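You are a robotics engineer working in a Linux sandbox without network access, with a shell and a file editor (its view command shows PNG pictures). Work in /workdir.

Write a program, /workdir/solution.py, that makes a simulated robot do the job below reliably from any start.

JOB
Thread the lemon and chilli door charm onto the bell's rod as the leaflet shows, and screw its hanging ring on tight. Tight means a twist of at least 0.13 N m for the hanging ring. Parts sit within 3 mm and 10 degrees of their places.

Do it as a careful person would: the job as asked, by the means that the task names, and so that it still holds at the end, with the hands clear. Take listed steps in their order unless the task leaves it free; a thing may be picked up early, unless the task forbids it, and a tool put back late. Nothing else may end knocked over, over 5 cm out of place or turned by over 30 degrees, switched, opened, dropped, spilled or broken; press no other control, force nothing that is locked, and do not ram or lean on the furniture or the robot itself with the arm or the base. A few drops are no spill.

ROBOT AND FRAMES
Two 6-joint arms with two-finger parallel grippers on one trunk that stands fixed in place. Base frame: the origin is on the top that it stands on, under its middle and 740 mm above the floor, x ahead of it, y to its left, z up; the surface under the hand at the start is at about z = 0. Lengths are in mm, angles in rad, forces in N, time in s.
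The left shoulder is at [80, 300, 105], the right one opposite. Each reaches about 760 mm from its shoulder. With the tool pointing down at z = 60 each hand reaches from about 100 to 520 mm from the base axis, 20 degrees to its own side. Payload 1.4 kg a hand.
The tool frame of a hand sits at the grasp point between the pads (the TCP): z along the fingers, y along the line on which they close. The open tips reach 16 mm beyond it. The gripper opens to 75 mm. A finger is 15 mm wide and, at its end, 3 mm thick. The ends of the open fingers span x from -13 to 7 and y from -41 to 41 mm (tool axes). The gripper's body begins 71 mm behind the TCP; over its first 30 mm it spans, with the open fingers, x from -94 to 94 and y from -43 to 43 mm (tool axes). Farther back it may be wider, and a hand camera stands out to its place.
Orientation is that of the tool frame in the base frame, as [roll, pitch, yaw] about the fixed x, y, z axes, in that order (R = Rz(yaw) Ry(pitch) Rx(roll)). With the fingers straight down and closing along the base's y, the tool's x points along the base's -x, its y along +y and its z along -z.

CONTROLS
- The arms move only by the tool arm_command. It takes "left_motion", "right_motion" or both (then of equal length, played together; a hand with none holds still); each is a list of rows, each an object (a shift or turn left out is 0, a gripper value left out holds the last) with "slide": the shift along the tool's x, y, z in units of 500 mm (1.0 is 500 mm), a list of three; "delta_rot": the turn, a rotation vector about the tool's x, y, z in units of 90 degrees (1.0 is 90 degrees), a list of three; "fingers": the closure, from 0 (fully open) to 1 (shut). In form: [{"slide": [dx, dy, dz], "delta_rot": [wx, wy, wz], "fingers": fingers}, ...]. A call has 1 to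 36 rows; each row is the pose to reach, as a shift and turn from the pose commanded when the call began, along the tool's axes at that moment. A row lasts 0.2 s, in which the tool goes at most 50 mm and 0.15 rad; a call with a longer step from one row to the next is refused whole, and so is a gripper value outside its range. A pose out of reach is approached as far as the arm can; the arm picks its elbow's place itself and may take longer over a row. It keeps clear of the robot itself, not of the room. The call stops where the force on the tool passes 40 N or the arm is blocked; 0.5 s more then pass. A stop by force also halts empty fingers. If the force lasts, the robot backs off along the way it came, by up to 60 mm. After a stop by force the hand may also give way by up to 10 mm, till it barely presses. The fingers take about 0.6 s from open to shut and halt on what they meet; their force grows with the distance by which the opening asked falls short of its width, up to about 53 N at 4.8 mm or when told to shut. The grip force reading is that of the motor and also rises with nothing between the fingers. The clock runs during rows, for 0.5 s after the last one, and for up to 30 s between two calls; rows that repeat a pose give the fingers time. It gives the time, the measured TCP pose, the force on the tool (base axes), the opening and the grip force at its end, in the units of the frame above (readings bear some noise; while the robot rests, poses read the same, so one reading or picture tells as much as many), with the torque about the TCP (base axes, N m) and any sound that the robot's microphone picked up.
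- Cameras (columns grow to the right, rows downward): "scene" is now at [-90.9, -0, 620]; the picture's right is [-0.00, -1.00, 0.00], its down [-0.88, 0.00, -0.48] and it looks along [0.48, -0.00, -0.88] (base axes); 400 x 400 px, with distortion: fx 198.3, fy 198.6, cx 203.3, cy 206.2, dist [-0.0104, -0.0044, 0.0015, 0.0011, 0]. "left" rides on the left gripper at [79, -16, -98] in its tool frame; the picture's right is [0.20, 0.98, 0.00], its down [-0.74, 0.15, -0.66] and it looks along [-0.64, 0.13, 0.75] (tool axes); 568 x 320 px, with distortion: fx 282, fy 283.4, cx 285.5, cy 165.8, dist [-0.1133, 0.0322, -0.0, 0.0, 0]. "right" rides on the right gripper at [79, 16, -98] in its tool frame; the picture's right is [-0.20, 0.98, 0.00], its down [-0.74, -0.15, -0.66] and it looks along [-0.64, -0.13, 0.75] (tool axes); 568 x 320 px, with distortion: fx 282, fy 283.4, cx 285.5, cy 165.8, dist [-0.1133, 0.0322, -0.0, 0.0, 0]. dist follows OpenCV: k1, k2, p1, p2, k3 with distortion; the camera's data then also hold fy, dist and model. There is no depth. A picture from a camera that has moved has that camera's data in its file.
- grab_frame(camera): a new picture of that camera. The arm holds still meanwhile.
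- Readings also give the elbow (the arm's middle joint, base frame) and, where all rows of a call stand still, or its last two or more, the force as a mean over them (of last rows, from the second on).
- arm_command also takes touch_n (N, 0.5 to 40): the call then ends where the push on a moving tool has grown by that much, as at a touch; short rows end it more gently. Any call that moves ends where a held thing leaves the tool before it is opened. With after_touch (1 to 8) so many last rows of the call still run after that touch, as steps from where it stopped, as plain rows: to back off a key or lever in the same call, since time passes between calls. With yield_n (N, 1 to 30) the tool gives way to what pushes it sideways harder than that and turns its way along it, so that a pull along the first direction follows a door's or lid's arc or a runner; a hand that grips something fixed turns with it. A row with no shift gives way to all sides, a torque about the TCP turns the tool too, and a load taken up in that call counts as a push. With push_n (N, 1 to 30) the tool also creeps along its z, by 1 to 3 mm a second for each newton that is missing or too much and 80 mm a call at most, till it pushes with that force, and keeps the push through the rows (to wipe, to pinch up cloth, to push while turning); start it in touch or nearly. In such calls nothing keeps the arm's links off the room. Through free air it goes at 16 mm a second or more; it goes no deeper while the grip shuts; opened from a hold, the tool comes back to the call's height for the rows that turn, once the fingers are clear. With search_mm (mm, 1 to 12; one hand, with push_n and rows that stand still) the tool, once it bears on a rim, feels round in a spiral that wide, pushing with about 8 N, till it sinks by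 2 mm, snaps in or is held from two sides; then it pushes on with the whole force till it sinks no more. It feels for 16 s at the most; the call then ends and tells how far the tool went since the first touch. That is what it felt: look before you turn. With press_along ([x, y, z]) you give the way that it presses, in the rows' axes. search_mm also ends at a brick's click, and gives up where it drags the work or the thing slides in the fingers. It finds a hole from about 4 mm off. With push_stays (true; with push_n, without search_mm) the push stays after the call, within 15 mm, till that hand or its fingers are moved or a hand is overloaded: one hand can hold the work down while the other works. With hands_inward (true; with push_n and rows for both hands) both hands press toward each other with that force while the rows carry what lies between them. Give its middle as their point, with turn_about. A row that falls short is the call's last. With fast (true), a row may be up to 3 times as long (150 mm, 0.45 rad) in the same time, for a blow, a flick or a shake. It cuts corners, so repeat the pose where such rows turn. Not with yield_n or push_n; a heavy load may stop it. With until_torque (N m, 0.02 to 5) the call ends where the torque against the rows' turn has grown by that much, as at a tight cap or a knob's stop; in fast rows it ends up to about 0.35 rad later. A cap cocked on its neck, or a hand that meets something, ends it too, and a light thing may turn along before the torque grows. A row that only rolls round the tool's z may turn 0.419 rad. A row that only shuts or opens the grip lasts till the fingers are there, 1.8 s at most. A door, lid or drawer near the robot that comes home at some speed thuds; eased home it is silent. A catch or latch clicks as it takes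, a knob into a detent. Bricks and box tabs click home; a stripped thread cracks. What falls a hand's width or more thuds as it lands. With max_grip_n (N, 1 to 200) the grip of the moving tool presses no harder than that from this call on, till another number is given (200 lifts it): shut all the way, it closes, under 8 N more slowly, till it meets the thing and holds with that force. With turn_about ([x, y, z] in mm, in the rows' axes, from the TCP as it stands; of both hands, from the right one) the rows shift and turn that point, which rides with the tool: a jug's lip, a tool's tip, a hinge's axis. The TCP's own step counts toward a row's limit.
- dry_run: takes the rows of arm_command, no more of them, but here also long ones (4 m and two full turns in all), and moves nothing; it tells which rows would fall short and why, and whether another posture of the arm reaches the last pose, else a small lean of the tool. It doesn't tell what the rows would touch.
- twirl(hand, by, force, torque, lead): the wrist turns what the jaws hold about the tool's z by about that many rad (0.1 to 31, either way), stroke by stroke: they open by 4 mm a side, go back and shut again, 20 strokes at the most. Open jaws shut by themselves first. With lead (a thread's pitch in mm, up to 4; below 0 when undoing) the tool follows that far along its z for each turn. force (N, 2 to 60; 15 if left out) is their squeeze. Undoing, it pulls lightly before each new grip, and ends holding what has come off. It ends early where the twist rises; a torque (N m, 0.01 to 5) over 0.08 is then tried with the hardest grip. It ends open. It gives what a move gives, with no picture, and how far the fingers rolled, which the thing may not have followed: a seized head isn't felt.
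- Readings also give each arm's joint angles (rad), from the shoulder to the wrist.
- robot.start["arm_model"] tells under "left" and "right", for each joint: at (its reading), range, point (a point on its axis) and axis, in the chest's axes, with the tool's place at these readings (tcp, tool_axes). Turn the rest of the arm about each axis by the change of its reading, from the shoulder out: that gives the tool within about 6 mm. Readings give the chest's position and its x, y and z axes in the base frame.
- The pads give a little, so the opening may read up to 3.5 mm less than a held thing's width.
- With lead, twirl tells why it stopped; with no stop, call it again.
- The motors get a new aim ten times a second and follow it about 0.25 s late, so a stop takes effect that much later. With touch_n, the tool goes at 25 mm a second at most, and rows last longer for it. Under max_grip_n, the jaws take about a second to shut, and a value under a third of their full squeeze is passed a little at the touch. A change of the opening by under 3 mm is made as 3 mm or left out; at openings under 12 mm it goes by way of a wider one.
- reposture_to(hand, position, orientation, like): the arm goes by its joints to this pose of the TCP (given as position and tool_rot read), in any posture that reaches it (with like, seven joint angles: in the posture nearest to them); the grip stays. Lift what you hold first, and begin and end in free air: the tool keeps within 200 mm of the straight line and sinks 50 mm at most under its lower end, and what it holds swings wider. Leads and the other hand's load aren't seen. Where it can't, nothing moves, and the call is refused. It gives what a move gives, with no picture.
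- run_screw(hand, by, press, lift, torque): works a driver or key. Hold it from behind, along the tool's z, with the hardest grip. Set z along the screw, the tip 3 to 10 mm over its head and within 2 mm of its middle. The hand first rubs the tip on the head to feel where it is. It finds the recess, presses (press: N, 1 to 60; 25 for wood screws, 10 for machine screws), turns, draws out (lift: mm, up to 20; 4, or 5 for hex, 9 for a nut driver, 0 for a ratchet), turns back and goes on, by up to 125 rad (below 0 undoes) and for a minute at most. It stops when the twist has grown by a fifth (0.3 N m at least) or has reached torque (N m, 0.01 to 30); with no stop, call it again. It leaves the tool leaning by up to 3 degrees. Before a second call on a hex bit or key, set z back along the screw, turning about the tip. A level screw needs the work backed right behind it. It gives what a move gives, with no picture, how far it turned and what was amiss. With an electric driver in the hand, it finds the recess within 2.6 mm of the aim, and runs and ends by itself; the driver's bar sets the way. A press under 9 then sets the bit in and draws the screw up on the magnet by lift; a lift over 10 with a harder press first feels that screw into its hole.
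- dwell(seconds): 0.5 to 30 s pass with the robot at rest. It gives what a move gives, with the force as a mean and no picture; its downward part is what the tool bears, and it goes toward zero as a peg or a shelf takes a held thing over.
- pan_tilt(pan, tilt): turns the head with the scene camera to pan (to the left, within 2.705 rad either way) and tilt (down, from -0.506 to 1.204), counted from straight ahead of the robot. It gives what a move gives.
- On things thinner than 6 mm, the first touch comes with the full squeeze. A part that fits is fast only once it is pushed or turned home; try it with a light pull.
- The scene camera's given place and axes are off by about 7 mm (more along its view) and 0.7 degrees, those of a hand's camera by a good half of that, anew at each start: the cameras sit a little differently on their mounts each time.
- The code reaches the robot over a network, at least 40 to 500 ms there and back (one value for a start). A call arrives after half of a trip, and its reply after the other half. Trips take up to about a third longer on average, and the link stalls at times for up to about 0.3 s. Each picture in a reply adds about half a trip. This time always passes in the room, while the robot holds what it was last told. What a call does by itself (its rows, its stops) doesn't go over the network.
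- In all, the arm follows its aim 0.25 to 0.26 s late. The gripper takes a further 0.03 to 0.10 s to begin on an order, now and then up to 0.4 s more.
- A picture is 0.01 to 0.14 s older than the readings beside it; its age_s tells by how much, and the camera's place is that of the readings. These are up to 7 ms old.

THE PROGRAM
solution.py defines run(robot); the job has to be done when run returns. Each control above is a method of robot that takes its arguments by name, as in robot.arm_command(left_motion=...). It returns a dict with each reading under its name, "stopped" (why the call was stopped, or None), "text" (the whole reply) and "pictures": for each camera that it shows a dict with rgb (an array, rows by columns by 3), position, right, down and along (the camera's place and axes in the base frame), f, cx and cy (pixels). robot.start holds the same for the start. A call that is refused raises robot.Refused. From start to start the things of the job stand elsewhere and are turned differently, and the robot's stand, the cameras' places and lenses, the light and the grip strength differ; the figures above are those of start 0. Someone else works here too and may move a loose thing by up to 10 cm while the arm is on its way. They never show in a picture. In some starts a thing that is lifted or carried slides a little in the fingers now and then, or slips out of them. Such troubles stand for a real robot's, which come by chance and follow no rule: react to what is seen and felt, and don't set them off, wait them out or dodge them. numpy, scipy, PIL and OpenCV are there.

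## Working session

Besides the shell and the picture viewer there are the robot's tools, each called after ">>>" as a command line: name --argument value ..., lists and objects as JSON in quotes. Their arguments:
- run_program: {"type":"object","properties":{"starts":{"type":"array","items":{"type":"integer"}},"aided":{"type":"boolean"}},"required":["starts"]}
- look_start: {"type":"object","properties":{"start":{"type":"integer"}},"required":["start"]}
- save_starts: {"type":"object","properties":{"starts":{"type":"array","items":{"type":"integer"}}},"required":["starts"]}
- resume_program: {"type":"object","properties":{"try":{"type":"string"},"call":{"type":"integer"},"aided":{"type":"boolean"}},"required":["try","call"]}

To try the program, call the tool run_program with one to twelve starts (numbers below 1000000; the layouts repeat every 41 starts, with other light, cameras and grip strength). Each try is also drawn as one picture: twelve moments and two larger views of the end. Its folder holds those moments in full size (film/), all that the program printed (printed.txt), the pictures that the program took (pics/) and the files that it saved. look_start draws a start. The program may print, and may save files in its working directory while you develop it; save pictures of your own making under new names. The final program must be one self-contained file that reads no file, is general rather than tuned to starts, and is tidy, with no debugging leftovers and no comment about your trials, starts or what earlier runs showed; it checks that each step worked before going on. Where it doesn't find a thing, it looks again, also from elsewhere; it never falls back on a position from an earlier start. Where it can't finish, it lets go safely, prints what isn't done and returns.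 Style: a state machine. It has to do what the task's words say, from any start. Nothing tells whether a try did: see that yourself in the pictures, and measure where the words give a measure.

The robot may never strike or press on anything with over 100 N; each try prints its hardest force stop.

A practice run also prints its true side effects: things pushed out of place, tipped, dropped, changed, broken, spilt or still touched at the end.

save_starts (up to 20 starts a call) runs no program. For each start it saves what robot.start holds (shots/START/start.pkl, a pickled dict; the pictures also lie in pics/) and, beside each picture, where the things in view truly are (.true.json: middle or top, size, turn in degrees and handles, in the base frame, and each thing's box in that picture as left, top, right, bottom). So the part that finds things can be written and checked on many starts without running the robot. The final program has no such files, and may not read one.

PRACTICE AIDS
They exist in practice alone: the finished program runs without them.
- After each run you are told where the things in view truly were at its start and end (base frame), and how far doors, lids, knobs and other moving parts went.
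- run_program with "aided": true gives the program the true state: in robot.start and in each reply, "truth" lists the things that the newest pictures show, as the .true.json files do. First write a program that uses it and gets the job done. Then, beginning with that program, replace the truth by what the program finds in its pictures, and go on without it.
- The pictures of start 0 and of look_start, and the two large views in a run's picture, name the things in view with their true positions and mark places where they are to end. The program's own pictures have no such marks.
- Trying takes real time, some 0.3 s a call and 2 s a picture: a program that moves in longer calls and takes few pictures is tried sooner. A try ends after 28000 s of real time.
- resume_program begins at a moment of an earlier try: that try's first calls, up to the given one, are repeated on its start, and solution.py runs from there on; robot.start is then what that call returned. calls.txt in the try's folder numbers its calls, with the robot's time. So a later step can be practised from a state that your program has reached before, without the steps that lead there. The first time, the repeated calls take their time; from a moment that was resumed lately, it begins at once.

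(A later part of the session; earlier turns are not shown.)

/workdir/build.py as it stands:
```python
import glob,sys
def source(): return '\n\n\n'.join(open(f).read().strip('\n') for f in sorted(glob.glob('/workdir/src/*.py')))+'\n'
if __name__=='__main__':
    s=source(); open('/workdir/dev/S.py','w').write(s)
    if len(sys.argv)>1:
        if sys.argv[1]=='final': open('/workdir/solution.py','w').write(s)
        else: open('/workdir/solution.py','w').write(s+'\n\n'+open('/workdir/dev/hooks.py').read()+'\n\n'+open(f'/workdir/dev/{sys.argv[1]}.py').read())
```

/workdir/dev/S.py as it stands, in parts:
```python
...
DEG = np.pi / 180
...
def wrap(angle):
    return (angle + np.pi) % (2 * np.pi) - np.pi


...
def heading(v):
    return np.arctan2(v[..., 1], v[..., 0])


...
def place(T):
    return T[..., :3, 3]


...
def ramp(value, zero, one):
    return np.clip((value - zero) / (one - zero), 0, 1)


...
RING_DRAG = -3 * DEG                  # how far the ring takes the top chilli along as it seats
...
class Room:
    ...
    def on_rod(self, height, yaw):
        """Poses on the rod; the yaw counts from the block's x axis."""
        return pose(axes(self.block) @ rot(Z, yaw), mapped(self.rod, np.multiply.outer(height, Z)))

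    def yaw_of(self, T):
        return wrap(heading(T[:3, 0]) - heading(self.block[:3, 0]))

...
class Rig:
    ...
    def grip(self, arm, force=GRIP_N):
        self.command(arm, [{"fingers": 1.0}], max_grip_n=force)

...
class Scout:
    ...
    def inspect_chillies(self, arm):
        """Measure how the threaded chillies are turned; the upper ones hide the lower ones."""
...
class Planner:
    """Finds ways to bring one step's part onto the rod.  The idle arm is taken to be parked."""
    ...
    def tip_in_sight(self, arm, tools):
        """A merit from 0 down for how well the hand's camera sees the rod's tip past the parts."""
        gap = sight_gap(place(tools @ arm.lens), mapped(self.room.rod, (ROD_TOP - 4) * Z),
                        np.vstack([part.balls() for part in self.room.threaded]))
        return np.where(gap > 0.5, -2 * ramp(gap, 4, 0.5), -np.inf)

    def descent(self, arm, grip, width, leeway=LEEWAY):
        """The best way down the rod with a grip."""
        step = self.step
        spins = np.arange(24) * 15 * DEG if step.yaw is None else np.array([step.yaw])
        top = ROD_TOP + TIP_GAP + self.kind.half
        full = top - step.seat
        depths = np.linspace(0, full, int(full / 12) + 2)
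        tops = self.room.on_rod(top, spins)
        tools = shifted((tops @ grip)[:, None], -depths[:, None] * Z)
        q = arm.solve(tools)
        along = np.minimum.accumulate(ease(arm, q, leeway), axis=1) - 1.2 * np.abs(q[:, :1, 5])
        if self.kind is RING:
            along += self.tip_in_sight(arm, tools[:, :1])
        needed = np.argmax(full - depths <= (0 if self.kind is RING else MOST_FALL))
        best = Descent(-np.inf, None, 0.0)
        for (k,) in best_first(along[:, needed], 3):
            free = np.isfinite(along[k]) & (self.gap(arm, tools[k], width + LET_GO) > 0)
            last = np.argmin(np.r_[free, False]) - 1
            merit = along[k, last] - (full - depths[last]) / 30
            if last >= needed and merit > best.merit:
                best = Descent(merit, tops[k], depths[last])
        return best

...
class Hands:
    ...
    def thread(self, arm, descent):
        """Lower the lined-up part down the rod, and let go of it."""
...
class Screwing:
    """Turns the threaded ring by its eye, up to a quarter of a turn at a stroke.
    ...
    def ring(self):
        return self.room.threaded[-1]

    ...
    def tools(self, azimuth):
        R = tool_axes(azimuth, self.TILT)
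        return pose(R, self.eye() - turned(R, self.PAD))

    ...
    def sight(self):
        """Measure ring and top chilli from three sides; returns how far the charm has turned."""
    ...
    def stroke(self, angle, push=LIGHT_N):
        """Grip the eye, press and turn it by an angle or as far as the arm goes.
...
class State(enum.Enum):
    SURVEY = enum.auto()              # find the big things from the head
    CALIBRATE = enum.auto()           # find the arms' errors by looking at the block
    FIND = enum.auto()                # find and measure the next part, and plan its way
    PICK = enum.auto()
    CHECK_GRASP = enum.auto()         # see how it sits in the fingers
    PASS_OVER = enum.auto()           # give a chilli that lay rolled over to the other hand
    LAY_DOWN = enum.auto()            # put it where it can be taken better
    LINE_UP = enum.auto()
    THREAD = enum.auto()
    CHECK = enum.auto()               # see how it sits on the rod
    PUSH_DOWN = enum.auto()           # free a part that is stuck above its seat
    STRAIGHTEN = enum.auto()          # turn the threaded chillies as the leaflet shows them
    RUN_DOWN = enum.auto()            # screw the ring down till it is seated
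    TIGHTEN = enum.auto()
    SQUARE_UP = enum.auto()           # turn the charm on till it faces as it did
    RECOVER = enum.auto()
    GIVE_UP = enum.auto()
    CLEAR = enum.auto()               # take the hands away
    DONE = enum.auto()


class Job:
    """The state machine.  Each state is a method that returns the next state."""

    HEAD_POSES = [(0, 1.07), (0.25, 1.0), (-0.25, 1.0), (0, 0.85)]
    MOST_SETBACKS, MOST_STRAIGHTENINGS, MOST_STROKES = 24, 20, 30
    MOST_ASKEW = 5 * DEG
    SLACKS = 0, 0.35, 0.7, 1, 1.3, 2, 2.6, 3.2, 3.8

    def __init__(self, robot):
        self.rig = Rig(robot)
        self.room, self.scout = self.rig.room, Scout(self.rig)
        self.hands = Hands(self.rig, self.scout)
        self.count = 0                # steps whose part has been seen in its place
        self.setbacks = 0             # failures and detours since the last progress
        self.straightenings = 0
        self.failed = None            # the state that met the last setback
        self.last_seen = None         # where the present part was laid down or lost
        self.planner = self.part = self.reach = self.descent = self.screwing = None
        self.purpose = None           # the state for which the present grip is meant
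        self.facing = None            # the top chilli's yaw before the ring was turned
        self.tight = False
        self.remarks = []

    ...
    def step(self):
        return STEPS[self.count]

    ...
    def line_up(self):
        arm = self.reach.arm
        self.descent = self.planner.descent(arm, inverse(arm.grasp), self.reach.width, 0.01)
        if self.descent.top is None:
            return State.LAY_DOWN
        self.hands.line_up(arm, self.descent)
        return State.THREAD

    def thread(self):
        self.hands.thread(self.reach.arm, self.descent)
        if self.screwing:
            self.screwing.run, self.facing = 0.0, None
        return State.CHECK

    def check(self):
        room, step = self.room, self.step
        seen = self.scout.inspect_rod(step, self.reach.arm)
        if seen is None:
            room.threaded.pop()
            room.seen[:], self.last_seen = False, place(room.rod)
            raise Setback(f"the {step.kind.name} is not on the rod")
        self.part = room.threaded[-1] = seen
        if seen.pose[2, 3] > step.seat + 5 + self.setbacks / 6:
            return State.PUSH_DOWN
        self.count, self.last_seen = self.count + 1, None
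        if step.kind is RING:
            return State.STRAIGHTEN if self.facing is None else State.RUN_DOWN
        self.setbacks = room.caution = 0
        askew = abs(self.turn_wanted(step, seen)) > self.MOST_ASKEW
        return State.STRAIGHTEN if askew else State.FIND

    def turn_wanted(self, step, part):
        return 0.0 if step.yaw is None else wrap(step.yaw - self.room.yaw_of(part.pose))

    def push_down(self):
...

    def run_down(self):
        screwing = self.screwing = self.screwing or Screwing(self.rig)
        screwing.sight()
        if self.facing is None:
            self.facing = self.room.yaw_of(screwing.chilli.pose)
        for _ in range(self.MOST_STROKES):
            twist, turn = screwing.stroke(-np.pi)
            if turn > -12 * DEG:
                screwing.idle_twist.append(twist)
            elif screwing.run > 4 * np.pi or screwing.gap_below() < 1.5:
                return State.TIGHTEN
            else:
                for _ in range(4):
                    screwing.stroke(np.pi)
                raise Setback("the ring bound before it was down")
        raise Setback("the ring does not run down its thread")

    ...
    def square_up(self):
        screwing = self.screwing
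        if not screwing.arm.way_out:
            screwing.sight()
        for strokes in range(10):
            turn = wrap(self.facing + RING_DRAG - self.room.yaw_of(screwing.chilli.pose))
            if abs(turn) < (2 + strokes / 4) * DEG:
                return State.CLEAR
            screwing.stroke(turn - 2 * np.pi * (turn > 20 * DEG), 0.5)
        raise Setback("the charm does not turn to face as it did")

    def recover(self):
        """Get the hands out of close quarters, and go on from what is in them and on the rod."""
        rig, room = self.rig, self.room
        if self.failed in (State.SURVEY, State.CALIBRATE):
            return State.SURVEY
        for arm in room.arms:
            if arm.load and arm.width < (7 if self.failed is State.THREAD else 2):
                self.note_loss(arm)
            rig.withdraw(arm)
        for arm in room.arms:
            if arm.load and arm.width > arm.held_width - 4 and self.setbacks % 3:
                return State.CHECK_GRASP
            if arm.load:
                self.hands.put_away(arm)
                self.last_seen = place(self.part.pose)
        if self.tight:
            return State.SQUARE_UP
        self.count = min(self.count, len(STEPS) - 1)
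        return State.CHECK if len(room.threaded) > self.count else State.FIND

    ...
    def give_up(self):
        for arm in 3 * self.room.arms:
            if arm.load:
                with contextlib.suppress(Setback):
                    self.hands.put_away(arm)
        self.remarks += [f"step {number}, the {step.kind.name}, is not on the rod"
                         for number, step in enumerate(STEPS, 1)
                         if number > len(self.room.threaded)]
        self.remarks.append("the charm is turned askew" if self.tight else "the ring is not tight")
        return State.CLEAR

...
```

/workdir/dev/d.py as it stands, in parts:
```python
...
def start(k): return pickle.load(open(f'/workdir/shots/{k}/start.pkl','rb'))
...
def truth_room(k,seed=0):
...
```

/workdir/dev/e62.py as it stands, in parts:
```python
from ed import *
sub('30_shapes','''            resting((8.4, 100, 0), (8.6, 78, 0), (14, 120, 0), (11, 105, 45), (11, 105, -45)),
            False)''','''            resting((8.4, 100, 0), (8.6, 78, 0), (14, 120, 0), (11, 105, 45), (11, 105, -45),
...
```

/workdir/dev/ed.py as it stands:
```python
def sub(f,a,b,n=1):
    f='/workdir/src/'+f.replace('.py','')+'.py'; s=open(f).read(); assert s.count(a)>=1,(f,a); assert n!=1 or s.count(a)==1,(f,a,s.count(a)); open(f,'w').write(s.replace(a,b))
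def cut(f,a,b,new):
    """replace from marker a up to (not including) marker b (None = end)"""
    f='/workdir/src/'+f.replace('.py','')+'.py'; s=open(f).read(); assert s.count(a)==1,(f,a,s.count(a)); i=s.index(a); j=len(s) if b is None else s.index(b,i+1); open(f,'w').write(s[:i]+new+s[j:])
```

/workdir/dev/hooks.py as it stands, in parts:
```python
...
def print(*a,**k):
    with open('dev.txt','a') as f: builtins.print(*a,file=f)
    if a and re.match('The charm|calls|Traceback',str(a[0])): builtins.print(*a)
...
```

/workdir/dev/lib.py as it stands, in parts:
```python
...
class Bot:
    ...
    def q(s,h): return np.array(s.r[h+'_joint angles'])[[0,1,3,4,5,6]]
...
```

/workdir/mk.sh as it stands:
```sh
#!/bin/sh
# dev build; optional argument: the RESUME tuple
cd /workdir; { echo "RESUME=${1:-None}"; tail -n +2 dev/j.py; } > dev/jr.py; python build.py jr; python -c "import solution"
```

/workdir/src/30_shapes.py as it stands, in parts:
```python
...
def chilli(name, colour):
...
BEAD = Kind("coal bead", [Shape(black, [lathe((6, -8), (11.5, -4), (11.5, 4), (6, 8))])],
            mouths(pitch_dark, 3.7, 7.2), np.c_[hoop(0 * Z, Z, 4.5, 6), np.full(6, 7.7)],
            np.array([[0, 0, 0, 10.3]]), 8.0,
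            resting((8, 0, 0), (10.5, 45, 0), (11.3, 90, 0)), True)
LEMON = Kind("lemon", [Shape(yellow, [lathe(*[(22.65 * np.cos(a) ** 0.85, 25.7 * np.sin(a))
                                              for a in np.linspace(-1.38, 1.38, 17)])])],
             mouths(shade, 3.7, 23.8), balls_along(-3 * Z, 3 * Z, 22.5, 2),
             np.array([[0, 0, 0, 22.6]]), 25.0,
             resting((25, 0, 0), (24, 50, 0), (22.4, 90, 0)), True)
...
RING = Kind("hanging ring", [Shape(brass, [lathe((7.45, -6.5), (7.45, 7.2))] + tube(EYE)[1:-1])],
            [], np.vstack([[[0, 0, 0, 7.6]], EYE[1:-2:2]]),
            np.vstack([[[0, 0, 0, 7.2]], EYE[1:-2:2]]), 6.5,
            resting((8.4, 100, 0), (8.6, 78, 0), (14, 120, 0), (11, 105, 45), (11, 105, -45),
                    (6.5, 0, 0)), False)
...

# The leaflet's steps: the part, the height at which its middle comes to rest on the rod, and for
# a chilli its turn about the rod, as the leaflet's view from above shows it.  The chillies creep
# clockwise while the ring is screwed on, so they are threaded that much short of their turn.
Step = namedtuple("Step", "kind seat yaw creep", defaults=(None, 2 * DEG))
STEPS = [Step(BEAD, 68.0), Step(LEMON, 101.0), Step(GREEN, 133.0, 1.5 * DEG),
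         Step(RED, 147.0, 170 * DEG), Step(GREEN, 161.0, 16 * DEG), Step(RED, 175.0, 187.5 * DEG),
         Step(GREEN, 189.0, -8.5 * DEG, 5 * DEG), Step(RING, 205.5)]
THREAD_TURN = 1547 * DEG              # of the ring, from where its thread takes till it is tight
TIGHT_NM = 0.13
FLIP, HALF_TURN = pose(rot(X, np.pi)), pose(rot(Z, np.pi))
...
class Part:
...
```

```bash
cd /workdir && python - <<'E'
import sys; sys.path.insert(0,'dev')
from ed import *
sub('80_plan','else np.array([step.yaw])','else np.array([step.yaw + step.creep])')
sub('90_job','''        return 0.0 if step.yaw is None else wrap(step.yaw - self.room.yaw_of(part.pose))
''','''        if step.yaw is None:
            return 0.0
        return wrap(step.yaw + step.creep - self.room.yaw_of(part.pose))
''')
sub('90_job','''    RUN_DOWN = enum.auto() ''','''    SET_EYE = enum.auto()             # turn the ring back to where the screwing is to begin
    RUN_DOWN = enum.auto() ''')
sub('90_job','''    RECOVER = enum.auto()
''','''    REVIEW = enum.auto()              # see how the chillies have ended up
    RECOVER = enum.auto()
''')
sub('90_job','''        self.straightenings = 0
''','''        self.straightenings = self.reviews = 0
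''')
sub('90_job',"# the top chilli's yaw before the ring was turned","# the yaw that the top chilli is to end with, once screwing")
sub('90_job','''else State.RUN_DOWN
        self.straightenings += 1
        if self.straightenings > self.MOST_STRAIGHTENINGS:
            self.remarks.append("the chillies may not all be turned as the leaflet shows")
''','''else State.SET_EYE
        self.straightenings += 1
        if self.straightenings > self.MOST_STRAIGHTENINGS:
''')
cut('90_job','    def run_down(self):','        for _ in range(self.MOST_STROKES):','''    def set_eye(self):
        """Begun from the right turn, the ring's eye ends in line with the chillies, as drawn."""
        screwing = self.screwing = self.screwing or Screwing(self.rig)
        screwing.sight()
        facing = self.room.yaw_of(screwing.chilli.pose) - STEPS[-2].creep
        for _ in range(4):
            turn = (THREAD_TURN - self.room.yaw_of(screwing.ring.pose)) % np.pi
            if not 4 * DEG < turn < 170 * DEG:
                break
            screwing.stroke(turn, 0.5)
        screwing.run, self.facing = 0.0, facing
        return State.RUN_DOWN

    def run_down(self):
        screwing = self.screwing
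        if not screwing.arm.way_out:
            screwing.sight()
''')
sub('90_job','''        if self.screwing:
            self.screwing.run, self.facing = 0.0, None
''','''        self.facing = None
''')
sub('90_job','''self.facing + RING_DRAG - self''','''self.facing - self''')
sub('90_job','''* DEG:
                return State.CLEAR
''','''* DEG:
                return State.REVIEW
''')
sub('90_job','''    def recover(self):
''','''    def review(self):
        """The chillies don't always creep alike; the charm is then turned to share that out."""
        stack = self.scout.inspect_chillies(self.screwing.arm)
        turns = np.array([wrap(step.yaw - self.room.yaw_of(part.pose)) for step, part in stack])
        worst, shared = np.abs(turns).max(), (turns.min() + turns.max()) / 2
        self.reviews += 1
        if worst > self.MOST_ASKEW and abs(shared) > 2.5 * DEG and self.reviews < self.MOST_REVIEWS:
            self.facing = self.room.yaw_of(self.screwing.chilli.pose) + shared
            return State.SQUARE_UP
        if worst > TURN_TOLERANCE:
            self.remarks.append(f"a chilli is turned {worst / DEG:.0f} degrees from its place")
        return State.CLEAR

    def recover(self):
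''')
sub('90_job','MOST_SETBACKS, MOST_STRAIGHTENINGS, MOST_STROKES = 24, 20, 30','MOST_SETBACKS, MOST_STRAIGHTENINGS, MOST_STROKES, MOST_REVIEWS = 24, 20, 30, 4')
sub('90_job','"the charm is turned askew" if','"the charm may be askew" if')
sub('30_shapes','TIGHT_NM = 0.13','TIGHT_NM, TURN_TOLERANCE = 0.13, 10 * DEG')
E
./mk.sh "('060_start537',391,391)" && echo ok
```

```text
ok
```

>>> resume_program --try "060_start537" --call 391 --aided true

```text
start 537: the program ran to its end; ended at 1486 s after 300 calls; force stops 0; side effects: none; picture: runs/066_start537/film.png
truly, at the start (base frame, mm): coal bead middle [374.0, 258.0, 18.0], turned -134.0 degrees; resin lemon middle [244.0, 307.0, 35.0], turned 73.0 degrees; resin chilli middle [242.0, -158.0, 11.0], turned -84.0 degrees; resin chilli middle [371.0, -159.0, 11.0], turned -95.0 degrees; resin chilli middle [281.0, -161.0, 11.0], turned 86.0 degrees; resin chilli middle [328.0, -159.0, 11.0], turned -86.0 degrees; resin chilli middle [410.0, -161.0, 11.0], turned 94.0 degrees; hanging ring middle [241.0, 229.0, 9.0], turned -169.0 degrees; lemon board middle [322.0, 263.0, 12.0], turned -73.0 degrees; chilli tray middle [326.0, -160.0, 6.0], turned -90.0 degrees; charm leaflet middle [564.0, 99.0, 133.0], turned -90.0 degrees; bell rod middle [286.0, 40.0, 114.0], turned -90.0 degrees; threading block middle [286.0, 40.0, 14.0], turned -90.0 degrees
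truly, at the end (base frame, mm): coal bead middle [286.0, 41.0, 68.0], turned 149.0 degrees; resin lemon middle [287.0, 41.0, 101.0], turned -16.0 degrees; resin chilli middle [289.0, 37.0, 133.0], turned -91.0 degrees; resin chilli middle [285.0, 45.0, 175.0], turned 94.0 degrees; resin chilli middle [290.0, 38.0, 161.0], turned -77.0 degrees; resin chilli middle [286.0, 45.0, 147.0], turned 79.0 degrees; resin chilli middle [288.0, 38.0, 189.0], turned -104.0 degrees; hanging ring middle [287.0, 41.0, 217.0], turned 115.0 degrees; lemon board middle [323.0, 263.0, 12.0], turned -73.0 degrees; chilli tray middle [326.0, -160.0, 6.0], turned -90.0 degrees
The charm is threaded and its ring is tight.
calls 300 t 1485.9 real 710 cpu 11
```

```bash
cd /workdir && cat $(ls -d runs/* | tail -1)/dev.txt | cut -c1-200
```

```text
   stack [0, 1, 1, -1, 1] [0.75, 0.82, 0.61, 0.82, 0.82] true [-1, 1, 0, -1, 1] ring [286.0, 40.0, 221.0] y-135.0 t0
 1016 #398 straighten [13s cpu 1] 
   ring 199.1 gap 3.0 yaw 45 xy [287.7  38.4] chilli -97 turn 0 [0.85, 0.57] | 199.0 -135.0 0 [-99, 95, -76, 79, -91] -90.0
   ring 199.1 gap 3.7 yaw -80 xy [287.5  38.8] chilli -45 turn 52 [0.87, 0.47] | 199.0 -79.0 0 [-47, 147, -24, 132, -39] -38.0
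   = stroke [2.65 0.5 ] twist -0.12 w ['az-11', 4.8, 4.8, 4.8] 
   ring 199.0 gap 3.5 yaw 11 xy [287.4  40.1] chilli 45 turn 90 [0.87, 0.46] | 199.0 11.0 0 [43, -123, 66, -138, 52] 53.0
   = stroke [1.69 0.5 ] twist -0.15 w ['az-46', 28.1, 28.1, 28.1] 
   ring 198.9 gap 3.3 yaw 16 xy [287.9  39.8] chilli 50 turn 5 [0.87, 0.45] | 199.0 16.0 0 [49, -117, 72, -133, 57] 58.0
   = stroke [0.11 0.5 ] twist -0.15 w ['az-45', 4.4, 4.4, 4.4] 
 1096 #443 set_eye [81s cpu 1] 
   ring 198.9 gap 3.3 yaw -79 xy [287.9  38.9] chilli 50 turn 0 [0.89, 0.47] | 199.0 -79.0 0 [49, -118, 71, -133, 57] 58.0
   = stroke [-3.14] twist 0.08 w ['az50', 28.1, 28.1, 28.1] 
   ring 198.6 gap 2.9 yaw 11 xy [287.8  39.6] chilli 50 turn 0 [0.86, 0.49] | 199.0 -168.0 0 [48, -118, 71, -133, 56] 57.0
   = stroke [-3.14] twist 0.09 w ['az45', 4.4, 4.4, 4.4] 
   ring 198.6 gap 3.0 yaw 101 xy [287.6  38.9] chilli 49 turn 0 [0.86, 0.46] | 198.0 102.0 0 [48, -118, 70, -134, 56] 57.0
   = stroke [-3.14] twist 0.03 w ['az45', 28.1, 28.1, 28.1] 
   ring 198.2 gap 2.6 yaw 11 xy [288.   39.5] chilli 49 turn -1 [0.84, 0.47] | 198.0 12.0 0 [47, -119, 70, -135, 55] 56.0
   = stroke [-3.14] twist 0.04 w ['az45', 4.4, 4.4, 4.4] 
   ring 198.1 gap 2.4 yaw -79 xy [287.9  38.9] chilli 48 turn -1 [0.89, 0.48] | 198.0 -78.0 0 [46, -120, 69, -135, 54] 55.0
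   = stroke [-3.14] twist 0.21 w ['az45', 28.1, 28.1, 28.1] 
   ring 197.8 gap 2.0 yaw 12 xy [287.8  39.3] chilli 47 turn -1 [0.87, 0.49] | 198.0 -168.0 0 [45, -121, 68, -136, 53] 55.0
   = stroke [-3.14] twist 0.06 w ['az45', 4.4, 4.4, 4.4] 
   ring 197.7 gap 2.0 yaw -79 xy [287.6  38.9] chilli 46 turn -1 [0.88, 0.48] | 198.0 102.0 0 [45, -121, 68, -137, 53] 54.0
   = stroke [-3.14] twist 0.09 w ['az45', 28.1, 28.1, 28.1] 
   ring 197.3 gap 1.7 yaw 11 xy [288.1  39.1] chilli 43 turn -3 [0.86, 0.42] | 197.0 12.0 0 [42, -122, 67, -138, 52] 53.0
   = stroke [-3.14] twist 0.16 w ['az45', 4.4, 4.4, 4.4] 
   ring 197.4 gap 1.8 yaw 101 xy [287.7  38.9] chilli 43 turn 0 [0.88, 0.45] | 197.0 -78.0 0 [42, -122, 66, -138, 52] 53.0
   = stroke [-3.14] twist 0.08 w ['az45', 28.1, 28.1, 28.1] 
   ring 197.1 gap 1.4 yaw 11 xy [288.   39.4] chilli 42 turn -1 [0.88, 0.43] | 197.0 -168.0 0 [41, -123, 65, -139, 51] 52.0
   = stroke [-3.14] twist 0.11 w ['az45', 4.4, 4.4, 4.4] 
   ring 196.9 gap 1.3 yaw -78 xy [287.8  39.3] chilli 41 turn -2 [0.87, 0.47] | 197.0 102.0 0 [39, -124, 65, -140, 50] 51.0
   = stroke [-3.14] twist 0.08 w ['az45', 28.1, 28.1, 28.1] 
   ring 196.6 gap 0.9 yaw 11 xy [288.5  39.3] chilli 40 turn -1 [0.87, 0.43] | 197.0 12.0 0 [38, -125, 64, -140, 50] 51.0
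   = stroke [-3.14] twist 0.14 w ['az46', 4.4, 4.4, 4.4] 
   ring 196.6 gap 1.0 yaw -78 xy [288.2  39.1] chilli 40 turn 0 [0.89, 0.42] | 196.0 -78.0 0 [38, -125, 64, -141, 49] 50.0
   = stroke [-3.14] twist 0.09 w ['az45', 28.1, 28.1, 28.1] 
   ring 196.3 gap 0.6 yaw 11 xy [288.4  39.7] chilli 38 turn -1 [0.87, 0.43] | 196.0 -168.0 0 [37, -126, 63, -142, 48] 49.0
   = stroke [-3.14] twist 0.11 w ['az45', 4.4, 4.4, 4.4] 
   ring 196.1 gap 0.6 yaw -78 xy [288.2  39.3] chilli 37 turn -1 [0.89, 0.42] | 196.0 102.0 0 [36, -127, 62, -142, 47] 49.0
   = stroke [-3.14] twist 0.11 w ['az45', 28.1, 28.1, 28.1] 
   ring 195.9 gap 0.3 yaw 11 xy [288.1  38.7] chilli 33 turn -4 [0.87, 0.42] | 196.0 12.0 0 [32, -131, 58, -146, 44] 46.0
   = stroke [-3.14] twist 0.09 w ['az45', 4.4, 4.4, 4.4] 
   ring 195.9 gap 0.6 yaw -78 xy [288.2  38.9] chilli 1 turn -32 [0.9, 0.46] | 196.0 -78.0 0 [0, -162, 27, -177, 13] 15.0
   = stroke [-3.14] twist 0.22 w ['az45', 28.1, 28.1, 28.1] 
 1408 #647 run_down [311s cpu 6] 
   ring 195.7 gap 0.3 yaw 12 xy [286.8  39.5] chilli -26 turn -28 [0.88, 0.44] | 196.0 -168.0 0 [-27, 171, 0, 156, -14] -12.0
   = stroke [-3.14 15.  ] twist 0.67 w ['az46', 4.4, 4.4, 4.4] 
 1429 #659 tighten [21s cpu 0] 
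   ring 195.7 gap 0.4 yaw -63 xy [287.2  39.6] chilli -99 turn -73 [0.89, 0.51] | 196.0 117.0 0 [-102, 96, -75, 81, -89] -87.0
   = stroke [-1.33  0.5 ] twist 0.23 w ['az46', 28.1, 28.1, 28.1] 
   ring 195.8 gap 0.6 yaw -65 xy [287.5  39.9] chilli -102 turn -3 [0.9, 0.53] | 196.0 115.0 0 [-104, 94, -77, 79, -91] -89.0
   = stroke [-0.05  0.5 ] twist 0.14 w ['az-29', 28.1, 28.1, 28.1] 
 1462 #683 square_up [34s cpu 1] 
   stack [-1, 1, -3, -3, -5] [0.64, 0.65, 0.57, 0.57, 0.74] true [-1, 1, -1, -2, -4] ring [287.0, 41.0, 217.0] y115.0 t0
 1479 #690 review [17s cpu 1] 
The charm is threaded and its ring is tight.
 1486 #691 clear [6s cpu 0] 
calls 300 t 1485.9 real 710 cpu 11
```

```bash
cd /workdir && sed -n 1739,1816p solution_final14.py; sed -n 1900,1985p solution_final14.py; sed -n 1,40p dev/t10.py
```

```text
# ------------------------------------------------------------------------------ planning grasps

# Ways to hold a part: the tool's pose in the part's frame, the part's width there, and a cost.
Grips = namedtuple("Grips", "tool width cost")
# A free way to a part: the tool's poses from above down to it, the opening, and how cramped it is.
Reach = namedtuple("Reach", "arm frame way width opening cost", defaults=[0.0])
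# A free way down the rod: the part's pose over its top, and how far it can be lowered from there.
Descent = namedtuple("Descent", "merit top depth")

PAD = np.array([0.5, 0, 10.0])        # the spot of the fingertips that meets a small part
HOVER = 62.0                          # how high over a part the hand starts down to it
TIP_GAP = 8.0                         # how high over the rod's tip a part is lined up
MOST_FALL = 58.0                      # how far a part may slide down the rod by itself
LEEWAY = 0.035                        # how far plans keep from the joints' limits
MAKESHIFT = 3.0                       # a grip of this cost serves only to move a part on the table
LET_GO = 12.0                         # how much wider than a threaded part the fingers open


def grips_for(kind):
    deep = np.array([-2.0, 0, 4]) if kind is LEMON else PAD

    def across(point, spin, tilts, width, cost=0.0, lean=0.0, pad=deep):
        tilt = np.arange(*tilts, 5 if cost < MAKESHIFT else 10) * DEG
        R = rot(Z, spin * DEG) @ rot(X, lean * DEG) @ tool_axes(0, tilt)
        rows.extend((T, width, cost) for T in pose(R, point - turned(R, pad)))

    rows = []
    if kind is RING:
        for lean in (0, -20, 20, -40, 40):
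            across(EYE_MIDDLE, 90, (35, 150), 29.8, abs(lean) / 25, lean)
        for off in (-24, -12, 12, 24):
            across(EYE_MIDDLE, 90 + off, (35, 115), 5.6 + 24.2 * np.cos(off * DEG), abs(off) / 12)
        for off, lean in itertools.product(range(-72, 73, 12), range(-24, 25, 12)):
            for tilts in (40, 171), (-170, -39):
                across(-1 * Z, 90 + off, tilts, 14.9, MAKESHIFT + abs(lean) / 12, lean)
        for side, off in itertools.product((-90, 90), (0, -15, 15)):
            across(EYE_MIDDLE - 6.5 * rot(Y, off * DEG)[:, 2], 90, (10, 171), 42.4,
                   MAKESHIFT + 0.5 + abs(off) / 15, side + off)
    elif kind is LEMON:
        across(0 * Z, 90, (-80, 101), 45.0)
        for lean, width in [(20, 46.0), (45, 48.5), (70, 50.0), (90, 50.0)]:
            across(0 * Z, 90, (30, 151), width, MAKESHIFT + np.sin(2 * lean * DEG), lean)
        for lean in range(-30, 31, 10):
            across(0 * Z, 90, (-80, 101), 45 + abs(lean) / 20, MAKESHIFT + 1.5, lean, PAD)
    elif kind is BEAD:
        across(0 * Z, 90, (-80, 101), 23.0)
        across(0 * Z, 90, (90, 91), 16.0, MAKESHIFT, 90)
    else:
        for spin in (0, 180):
            across(0.35 * Y, spin, (-25, 50), 16.6)
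            for k in range(2, 7):
                bend = heading(POD[k + 1] - POD[k - 1]) / DEG
                for lean in (-12, 0, 12) if k % 2 else range(0, 360, 12):
                    across(POD[k, :3], spin + bend, (-20, 45), 2 * POD[k, 3],
                           MAKESHIFT + abs(POD[k, 0]) / 30, lean)
    return Grips(*map(np.array, zip(*rows)))


def ease(arm, q, least=LEEWAY):
    """A merit from 0 down for keeping off the joints' limits; hopeless where too near."""
    leeway = arm.leeway(q)
    stretch = ramp(norm(place(arm.reading(q)) - arm.point[1]), 420, 650)
    return np.where(leeway > least, -2 * ramp(leeway, 0.25, LEEWAY) ** 2 - stretch, -np.inf)


def uprightness(tools):
    """A merit from 0 down for how the tool is turned at the table; hopeless where too flat."""
    merit = -3 * np.abs(tools[..., 2, 1]) - 2 * ramp(tools[..., 2, 2], -0.9, -0.7)
    steep = (tools[..., 2, 2] < -0.6) & (np.abs(tools[..., 2, 1]) < 0.6) & (tools[..., 2, 0] < 0.7)
    return np.where(steep, merit, -np.inf)


def best_first(merit, most):
    """The indices of the most promising entries of an array, the best first."""
    order = np.argsort(-merit, axis=None)[:most]
    return [np.unravel_index(k, merit.shape) for k in order if np.isfinite(merit.flat[k])]


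        merit = np.array([ease(arm, arm.solve(tools)).min(axis=-1) - self.grips.cost
                          for arm in self.room.arms])
        for a, f, g in best_first(merit, 60):
            arm, way, width = self.room.arms[a], tools[f, g], self.grips.width[g]
            if self.gap(arm, straight_line(way[0], way[2], 12, 1), width + LET_GO, part).min() > 0:
                return Reach(arm, frames[f, 1], way, width, width + LET_GO)
        return None

    def way_down(self, arm, part, frame, tool, width):
        """A free way to the part as it would lie at frame; None if there is none."""
        own = moved_balls(frame, self.kind.balls)
        goals = shifted(tool, np.arange(5)[:, None] * unit(Z - tool[2, 1] * tool[:3, 1]))
        free = self.gap(arm, goals, width + 5, part) > 0
        if free.any():
            free &= self.gap(arm, goals, width, part) > 0
            fingers = moved_balls(goals, hand_balls(arm.side, width + 3))
            free &= ball_gap(fingers, own) > -0.3 - 1.5 * self.slack
        if not free.any():
            return None
        options = [(lift / 4 + (16 - spare) / 8, lift, spare) for spare in (16, 10, 6) for lift
                   in np.flatnonzero(free & (self.gap(arm, goals, width + spare + 3, part) > 0))]
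        cost, lift, spare = min(options + [(4.0, np.argmax(free), 5)])
        goal, opening = goals[lift], min(width + spare, FULL_OPENING)
        near, carried = shifted(goal, 16 * Z), inverse(goal) @ frame
        snug = min(0, self.room.gap(own[None] + [0, 0, 8, 0], skip=[part])[0] - 3)
        outward = unit((place(goal) - arm.point[0]) * [1, 1, 0])
        for turn, way in itertools.product(np.array([0, 15, 30]) * DEG, range(3)):
            R = axes(goal) @ rot(Y, turn)
            way_up = [-R[:, 2] / max(-R[2, 2], 0.7), Z, Z + 0.6 * outward][way]
            above = pose(R, place(near) + (HOVER - 16) * way_up)
            path = np.concatenate([straight_line(goal, near, 8.1, 1),
                                   straight_line(near, above, 15, 0.15)])
            if (arm.leeway(arm.solve(path)).min() > 0.03
                    and self.gap(arm, path, opening + 3 * (spare > 5), part).min() > 0
                    and self.gap(arm, path[1:], width, part, carried).min() > snug):
                return Reach(arm, frame, [above, near, goal], width, opening, cost)
        return None

    def low_merit(self, arm, tools):
        """A merit for tool poses at the table, as far as the arm alone decides."""
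        merit = uprightness(tools)
        steep = np.isfinite(merit)
        merit[steep] += ease(arm, arm.solve(tools[steep]))
        return merit

    def failures_at(self, part):
        return [reach for reach in self.failures if norm(place(reach.frame - part.pose)) < 15]

    def picks(self, part, bonus, most, slack=0.0):
        """Free ways to a part with their merits, the best first; ways like failed ones lose."""
        T = part.pose
        if self.kind.round:
            T = pose(rot(Z, heading(T[:3, 2]) + np.pi / 2) @ rot(X, angle_between(Z, T[:3, 2])),
                     place(T))
        frames = T @ look_alikes(self.kind, 24)
        tools = frames[:, None] @ self.grips.tool
        merit = np.array([self.low_merit(arm, tools) + bonus[arm] - self.grips.cost
                          for arm in self.room.arms])
        for reach in self.failures_at(part):
            turn = norm(step_between(reach.way[-1], tools)[..., 3:])
            merit[self.room.arms.index(reach.arm)] -= 1 + 2 * ramp(turn, 0.8, 0)
        found, self.slack = [], slack
        for a, f, g in best_first(merit, int(1500 * (1 + slack))):
            arm, width = self.room.arms[a], self.grips.width[g]
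            reach = self.way_down(arm, part, frames[f], tools[f, g], width)
            if reach:
                found.append((merit[a, f, g] - reach.cost, reach))
                if len(found) == most:
                    break
        self.slack = 0.0
        return sorted(found, key=lambda pick: -pick[0])

    def pick_for_rod(self, part):
        """The best way to take a part so that it can go straight onto the rod, with its merit."""
        return (self.picks(part, self.onward, 8) + [(-np.inf, None)])[0]

    def rest_places(self, part):
        """Poses on the open table from which a part may go on to the rod: frames and merits."""
        spots = self.room.open_spots(part, 62 if self.kind in CHILLIES else 48)
        turns = pose(rot(Z, np.arange(24) * 15 * DEG))[:, None] @ self.rests
        poses = shifted(turns.reshape(-1, 4, 4)[None], spots[:, None]).reshape(-1, 4, 4)
        frames = poses[:, None] @ look_alikes(self.kind, 2)
        ways = [(arm, g, onward[g]) for arm, onward in self.onward.items()
                for g in np.flatnonzero(np.isfinite(onward) & (self.grips.cost == 0))]
        merit = np.array([self.low_merit(arm, frames @ self.grips.tool[g]) + onward
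                          for arm, g, onward in ways]).reshape(len(ways), *frames.shape[:2])
from d import *
import sys
def watchable(rig,arm,part,g,d,w):
    room=rig.room; arm.load,arm.grasp,arm.width=part,inverse(g),w; q0=arm.q; tool=d.top@g; arm.q=arm.solve(shifted(tool,-24*d.top[:3,1] if part.kind in CHILLIES else 4*Z)); o=[]
    rig.set_opening=lambda *a:None; rig.travel=lambda a,q,**k:o.append((a,q))
    try:
        Hands(rig,None).post_watcher(arm,shifted(tool,np.linspace(0,-d.depth,3)[:,None]*Z)); a,q=o[0]; tip=mapped(room.rod,ROD_TOP*Z); s=tip-place(a.tool(q)@a.lens)
        r=f"W{abs(wrap(heading(s)-heading(tip-place(tool@arm.lens))))/DEG:.0f}"
    except Setback: r='NO WATCH'
    arm.load,arm.q,arm.width=None,q0,75; return r
def plan(rig,step,c):
    room=rig.room; kind=step.kind
    for p in c: p.pose=shifted(p.pose,np.clip(room.depth_of(p),-2,3.5)*Z)
    t=time.time(); P=Planner(room,step); part,(m,r)=max(((p,P.pick_for_rod(p)) for p in c),key=lambda x:x[1][0]); s=f' {kind.name[:1]}'
    for it in range(5):
        if r is not None and r.cost<3: break
        for part in c:
            for sl in Job.SLACKS:
                m2,r2=0,P.pick_for_table(part,sl,lambda r:True)
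                if r2: s+=f' SLACK{sl}'*(sl>0); break
            if r2: break
        if r2 is None: r=None; break
        r=r2; m,d=P.set_down(r.arm,part,inverse(r.frame)@r.way[-1],r.width,P.rest_places(part)); s+=f' via {r.arm.name[0]} {azt(r.way[-1])} w{r.width:.0f}+{r.opening-r.width:.0f}' if V or r.opening-r.width<9 or abs(r.way[-1][2,1])>.2 or m2<-7 else '+'
        if d is None: s+=' PUT AWAY'; part.pose=shifted(part.pose,([400,-420*np.sign(-part.pose[1,3]),0]-place(part.pose))*[1,1,0])
        else: part.pose=d.frame; part.pose=levelled(part); s+=f' >{azt(d.way[-1])}'*V
        c=[part]; m,r=P.pick_for_rod(part)
    if r is None: s+=' NO PLAN'
    else:
        g=inverse(r.frame)@r.way[-1]; d=P.descent(r.arm,g,r.width,.01)
        if V or r.opening-r.width<9: s+=f' {r.arm.name[0]} {azt(r.way[-1])} w{r.width:.0f}+{r.opening-r.width:.0f}'
        w=watchable(rig,r.arm,part,g,d,r.width) if d.top is not None else 'LOST'
        if w[0]!='W' or not 45<int(w[1:])<135: s+=' '+w
    return part,s+f' [{time.time()-t:.0f}s]'*(time.time()-t>40)
V=0
if __name__=='__main__':
  for k in map(int,sys.argv[1:]):
    rig=truth_room(k); room=rig.room; s=f'{k}:'
    for step in STEPS:
        c=[p for p in room.loose if p.kind is step.kind]; on=Part(step.kind,room.on_rod(step.seat,step.yaw or 0))
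        if c: part,x=plan(rig,step,c); s+=x; room.loose.remove(part)
```

```bash
cd /workdir && python - <<'E'
import sys; sys.path.insert(0,'dev')
from ed import *
sub('90_job','''    SET_EYE = enum.auto()             # turn the ring back to where the screwing is to begin
''','')
sub('90_job','else State.SET_EYE','else State.RUN_DOWN')
cut('90_job','    def set_eye(self):','        for _ in range(self.MOST_STROKES):','''    def run_down(self):
        screwing = self.screwing = self.screwing or Screwing(self.rig)
        screwing.sight()
        if self.facing is None:
            self.facing = self.room.yaw_of(screwing.chilli.pose) - STEPS[-2].creep
''')
E
python build.py && cat > dev/y1.py <<'E'
from d import *
import sys
done=set()
for k in range(41):
    rig=truth_room(k); room=rig.room
    key=(*place(room.block)[:2].round(),round(heading(room.block[:3,0])/DEG))
    if key in done: continue
    done.add(key); room.loose=[]
    room.threaded=[Part(s.kind,room.on_rod(s.seat,s.yaw or 0)) for s in STEPS[:-1]]
    P=Planner(room,STEPS[-1]); Q=[Planner(room,STEPS[-1]._replace(yaw=a*DEG,creep=0)) for a in (107,287)]
    s=f'{k} {tuple(map(int,key))}'
    for arm in room.arms:
        a=P.onward[arm]; b=np.maximum(*[q.onward[arm] for q in Q]); ok=np.isfinite(a); c=P.grips.cost==0
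        s+=f' | {arm.name[0]} n {ok.sum()} -> {np.isfinite(b).sum()} loss<1 {(b[ok]>a[ok]-1).sum()} plain {(ok&c).sum()} -> {(b[ok&c]>a[ok&c]-1).sum()} best {a[c].max():.1f} {b[c].max():.1f}'
    print(s,flush=True)
E
cd dev && timeout 560 python y1.py
```

```text
0 (236, -10, -90) | l n 144 -> 128 loss<1 125 plain 16 -> 16 best -0.0 -0.0 | r n 143 -> 65 loss<1 26 plain 16 -> 0 best -0.0 -1.1
1 (286, 90, -90) | l n 137 -> 113 loss<1 96 plain 15 -> 14 best -0.0 -0.0 | r n 144 -> 82 loss<1 57 plain 16 -> 8 best -0.2 -0.7
2 (236, 90, -90) | l n 129 -> 115 loss<1 99 plain 14 -> 14 best -0.0 -0.0 | r n 141 -> 92 loss<1 74 plain 16 -> 10 best -0.1 -0.4
3 (245, -52, -45) | l n 134 -> 94 loss<1 84 plain 15 -> 15 best -0.0 -0.0 | r n 137 -> 12 loss<1 0 plain 15 -> 0 best -0.0 -inf
4 (286, 40, -90) | l n 144 -> 123 loss<1 112 plain 16 -> 15 best -0.0 -0.0 | r n 144 -> 67 loss<1 29 plain 16 -> 2 best -0.0 -0.9
7 (286, 140, -90) | l n 128 -> 79 loss<1 58 plain 14 -> 9 best -0.0 -0.8 | r n 139 -> 80 loss<1 66 plain 15 -> 8 best -0.3 -0.7
8 (236, 40, -90) | l n 138 -> 123 loss<1 116 plain 15 -> 14 best -0.0 -0.0 | r n 141 -> 84 loss<1 58 plain 16 -> 9 best -0.0 -0.7
13 (286, -10, -90) | l n 144 -> 126 loss<1 122 plain 16 -> 15 best -0.0 -0.0 | r n 144 -> 53 loss<1 20 plain 16 -> 0 best -0.0 -1.3
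18 (286, -60, -90) | l n 144 -> 128 loss<1 122 plain 16 -> 15 best -0.0 -0.0 | r n 142 -> 44 loss<1 11 plain 16 -> 0 best -0.0 -2.3
```

```bash
cd /workdir && python - <<'E'
import sys; sys.path.insert(0,'dev')
from ed import *
cut('30_shapes',"# The leaflet's steps:","TIGHT_NM, ",'''# The leaflet's steps: the part, the height at which its middle comes to rest on the rod, and for
# a chilli its turn about the rod, as the leaflet's view from above shows it.  The drift is how far
# the part then turns clockwise till the ring is tight: a chilli creeps, the ring runs its thread.
Step = namedtuple("Step", "kind seat yaw drift", defaults=(None, 0.0))
STEPS = [Step(BEAD, 68.0), Step(LEMON, 101.0),
         Step(GREEN, 133.0, 1.5 * DEG, 2 * DEG), Step(RED, 147.0, 170 * DEG, 2 * DEG),
         Step(GREEN, 161.0, 16 * DEG, 2 * DEG), Step(RED, 175.0, 187.5 * DEG, 2 * DEG),
         Step(GREEN, 189.0, -8.5 * DEG, 5 * DEG), Step(RING, 205.5, drift=1545 * DEG)]
''')
sub('80_plan','spins = np.arange(24) * 15 * DEG if step.yaw is None else np.array([step.yaw + step.creep])',
 '''yaws = np.arange(24) * 15 * DEG if step.yaw is None else np.array([step.yaw])''')
sub('80_plan','tops = self.room.on_rod(top, spins)','tops = self.room.on_rod(top, yaws + step.drift)')
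sub('80_plan','''            along += self.tip_in_sight(arm, tools[:, :1])
''','''            along += self.tip_in_sight(arm, tools[:, :1])
            along -= ramp(np.abs(np.sin(yaws))[:, None], 0, 0.3)
''')
sub('80_plan','"""The best way down the rod with a grip."""','''"""The best way down the rod with a grip; the ring's eye had best end as it is drawn."""''')
sub('90_job','step.creep','step.drift'); sub('90_job','STEPS[-2].creep','STEPS[-2].drift')
sub('90_job','''self.descent)
        self.facing = None
''','''self.descent)
        if self.screwing:
            self.screwing.run, self.facing = 0.0, None
''')
sub('90_job',"# the yaw that the top chilli is to end with, once screwing","# the top chilli's yaw to end with; None till screwing begins")
E
cat > dev/x.py <<'E'
_R=job.rig.robot
if int(abs(_R.start['left_position'][2]*10))%3==0:
    def _t(_f=job.tighten,_job=job,_s=1 if int(abs(_R.start['left_position'][2]*10))%2 else -1):
        r=_f(); _job.facing+=_s*7*DEG; print('   INJECT facing',_s*7); return r
    job.tighten=_t
E
diff -r src src_bak14; ./mk.sh && echo ok
```

```text
diff -r src/30_shapes.py src_bak14/30_shapes.py
219,226c219,225
< # a chilli its turn about the rod, as the leaflet's view from above shows it.  The drift is how far
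< # the part then turns clockwise till the ring is tight: a chilli creeps, the ring runs its thread.
< Step = namedtuple("Step", "kind seat yaw drift", defaults=(None, 0.0))
< STEPS = [Step(BEAD, 68.0), Step(LEMON, 101.0),
<          Step(GREEN, 133.0, 1.5 * DEG, 2 * DEG), Step(RED, 147.0, 170 * DEG, 2 * DEG),
<          Step(GREEN, 161.0, 16 * DEG, 2 * DEG), Step(RED, 175.0, 187.5 * DEG, 2 * DEG),
<          Step(GREEN, 189.0, -8.5 * DEG, 5 * DEG), Step(RING, 205.5, drift=1545 * DEG)]
< TIGHT_NM, TURN_TOLERANCE = 0.13, 10 * DEG
---
> # a chilli its turn about the rod, as the leaflet's view from above shows it.
> Step = namedtuple("Step", "kind seat yaw")
> STEPS = [Step(BEAD, 68.0, None), Step(LEMON, 101.0, None), Step(GREEN, 133.0, 1 * DEG),
>          Step(RED, 147.0, 170 * DEG), Step(GREEN, 161.0, 15.5 * DEG),
>          Step(RED, 175.0, 186.5 * DEG), Step(GREEN, 189.0, -7 * DEG), Step(RING, 205.5, None)]
> RING_DRAG = -3 * DEG                  # how far the ring takes the top chilli along as it seats
> TIGHT_NM = 0.13
diff -r src/80_plan.py src_bak14/80_plan.py
134c134
<         """The best way down the rod with a grip; the ring's eye had best end as it is drawn."""
---
>         """The best way down the rod with a grip."""
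136c136
<         yaws = np.arange(24) * 15 * DEG if step.yaw is None else np.array([step.yaw])
---
>         spins = np.arange(24) * 15 * DEG if step.yaw is None else np.array([step.yaw])
140c140
<         tops = self.room.on_rod(top, yaws + step.drift)
---
>         tops = self.room.on_rod(top, spins)
146d145
<             along -= ramp(np.abs(np.sin(yaws))[:, None], 0, 0.3)
diff -r src/90_job.py src_bak14/90_job.py
19d18
<     REVIEW = enum.auto()              # see how the chillies have ended up
30c29
<     MOST_SETBACKS, MOST_STRAIGHTENINGS, MOST_STROKES, MOST_REVIEWS = 24, 20, 30, 4
---
>     MOST_SETBACKS, MOST_STRAIGHTENINGS, MOST_STROKES = 24, 20, 30
40c39
<         self.straightenings = self.reviews = 0
---
>         self.straightenings = 0
45c44
<         self.facing = None            # the top chilli's yaw to end with; None till screwing begins
---
>         self.facing = None            # the top chilli's yaw before the ring was turned
198,200c197
<         if step.yaw is None:
<             return 0.0
<         return wrap(step.yaw + step.drift - self.room.yaw_of(part.pose))
---
>         return 0.0 if step.yaw is None else wrap(step.yaw - self.room.yaw_of(part.pose))
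214a212
>             self.remarks.append("the chillies may not all be turned as the leaflet shows")
228c226
<             self.facing = self.room.yaw_of(screwing.chilli.pose) - STEPS[-2].drift
---
>             self.facing = self.room.yaw_of(screwing.chilli.pose)
259c257
<             turn = wrap(self.facing - self.room.yaw_of(screwing.chilli.pose))
---
>             turn = wrap(self.facing + RING_DRAG - self.room.yaw_of(screwing.chilli.pose))
261c259
<                 return State.REVIEW
---
>                 return State.CLEAR
265,277d262
<     def review(self):
<         """The chillies don't always creep alike; the charm is then turned to share that out."""
<         stack = self.scout.inspect_chillies(self.screwing.arm)
<         turns = np.array([wrap(step.yaw - self.room.yaw_of(part.pose)) for step, part in stack])
<         worst, shared = np.abs(turns).max(), (turns.min() + turns.max()) / 2
<         self.reviews += 1
<         if worst > self.MOST_ASKEW and abs(shared) > 2.5 * DEG and self.reviews < self.MOST_REVIEWS:
<             self.facing = self.room.yaw_of(self.screwing.chilli.pose) + shared
<             return State.SQUARE_UP
<         if worst > TURN_TOLERANCE:
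<             self.remarks.append(f"a chilli is turned {worst / DEG:.0f} degrees from its place")
<         return State.CLEAR
< 
315c300
<         self.remarks.append("the charm may be askew" if self.tight else "the ring is not tight")
---
>         self.remarks.append("the charm is turned askew" if self.tight else "the ring is not tight")
ok
```

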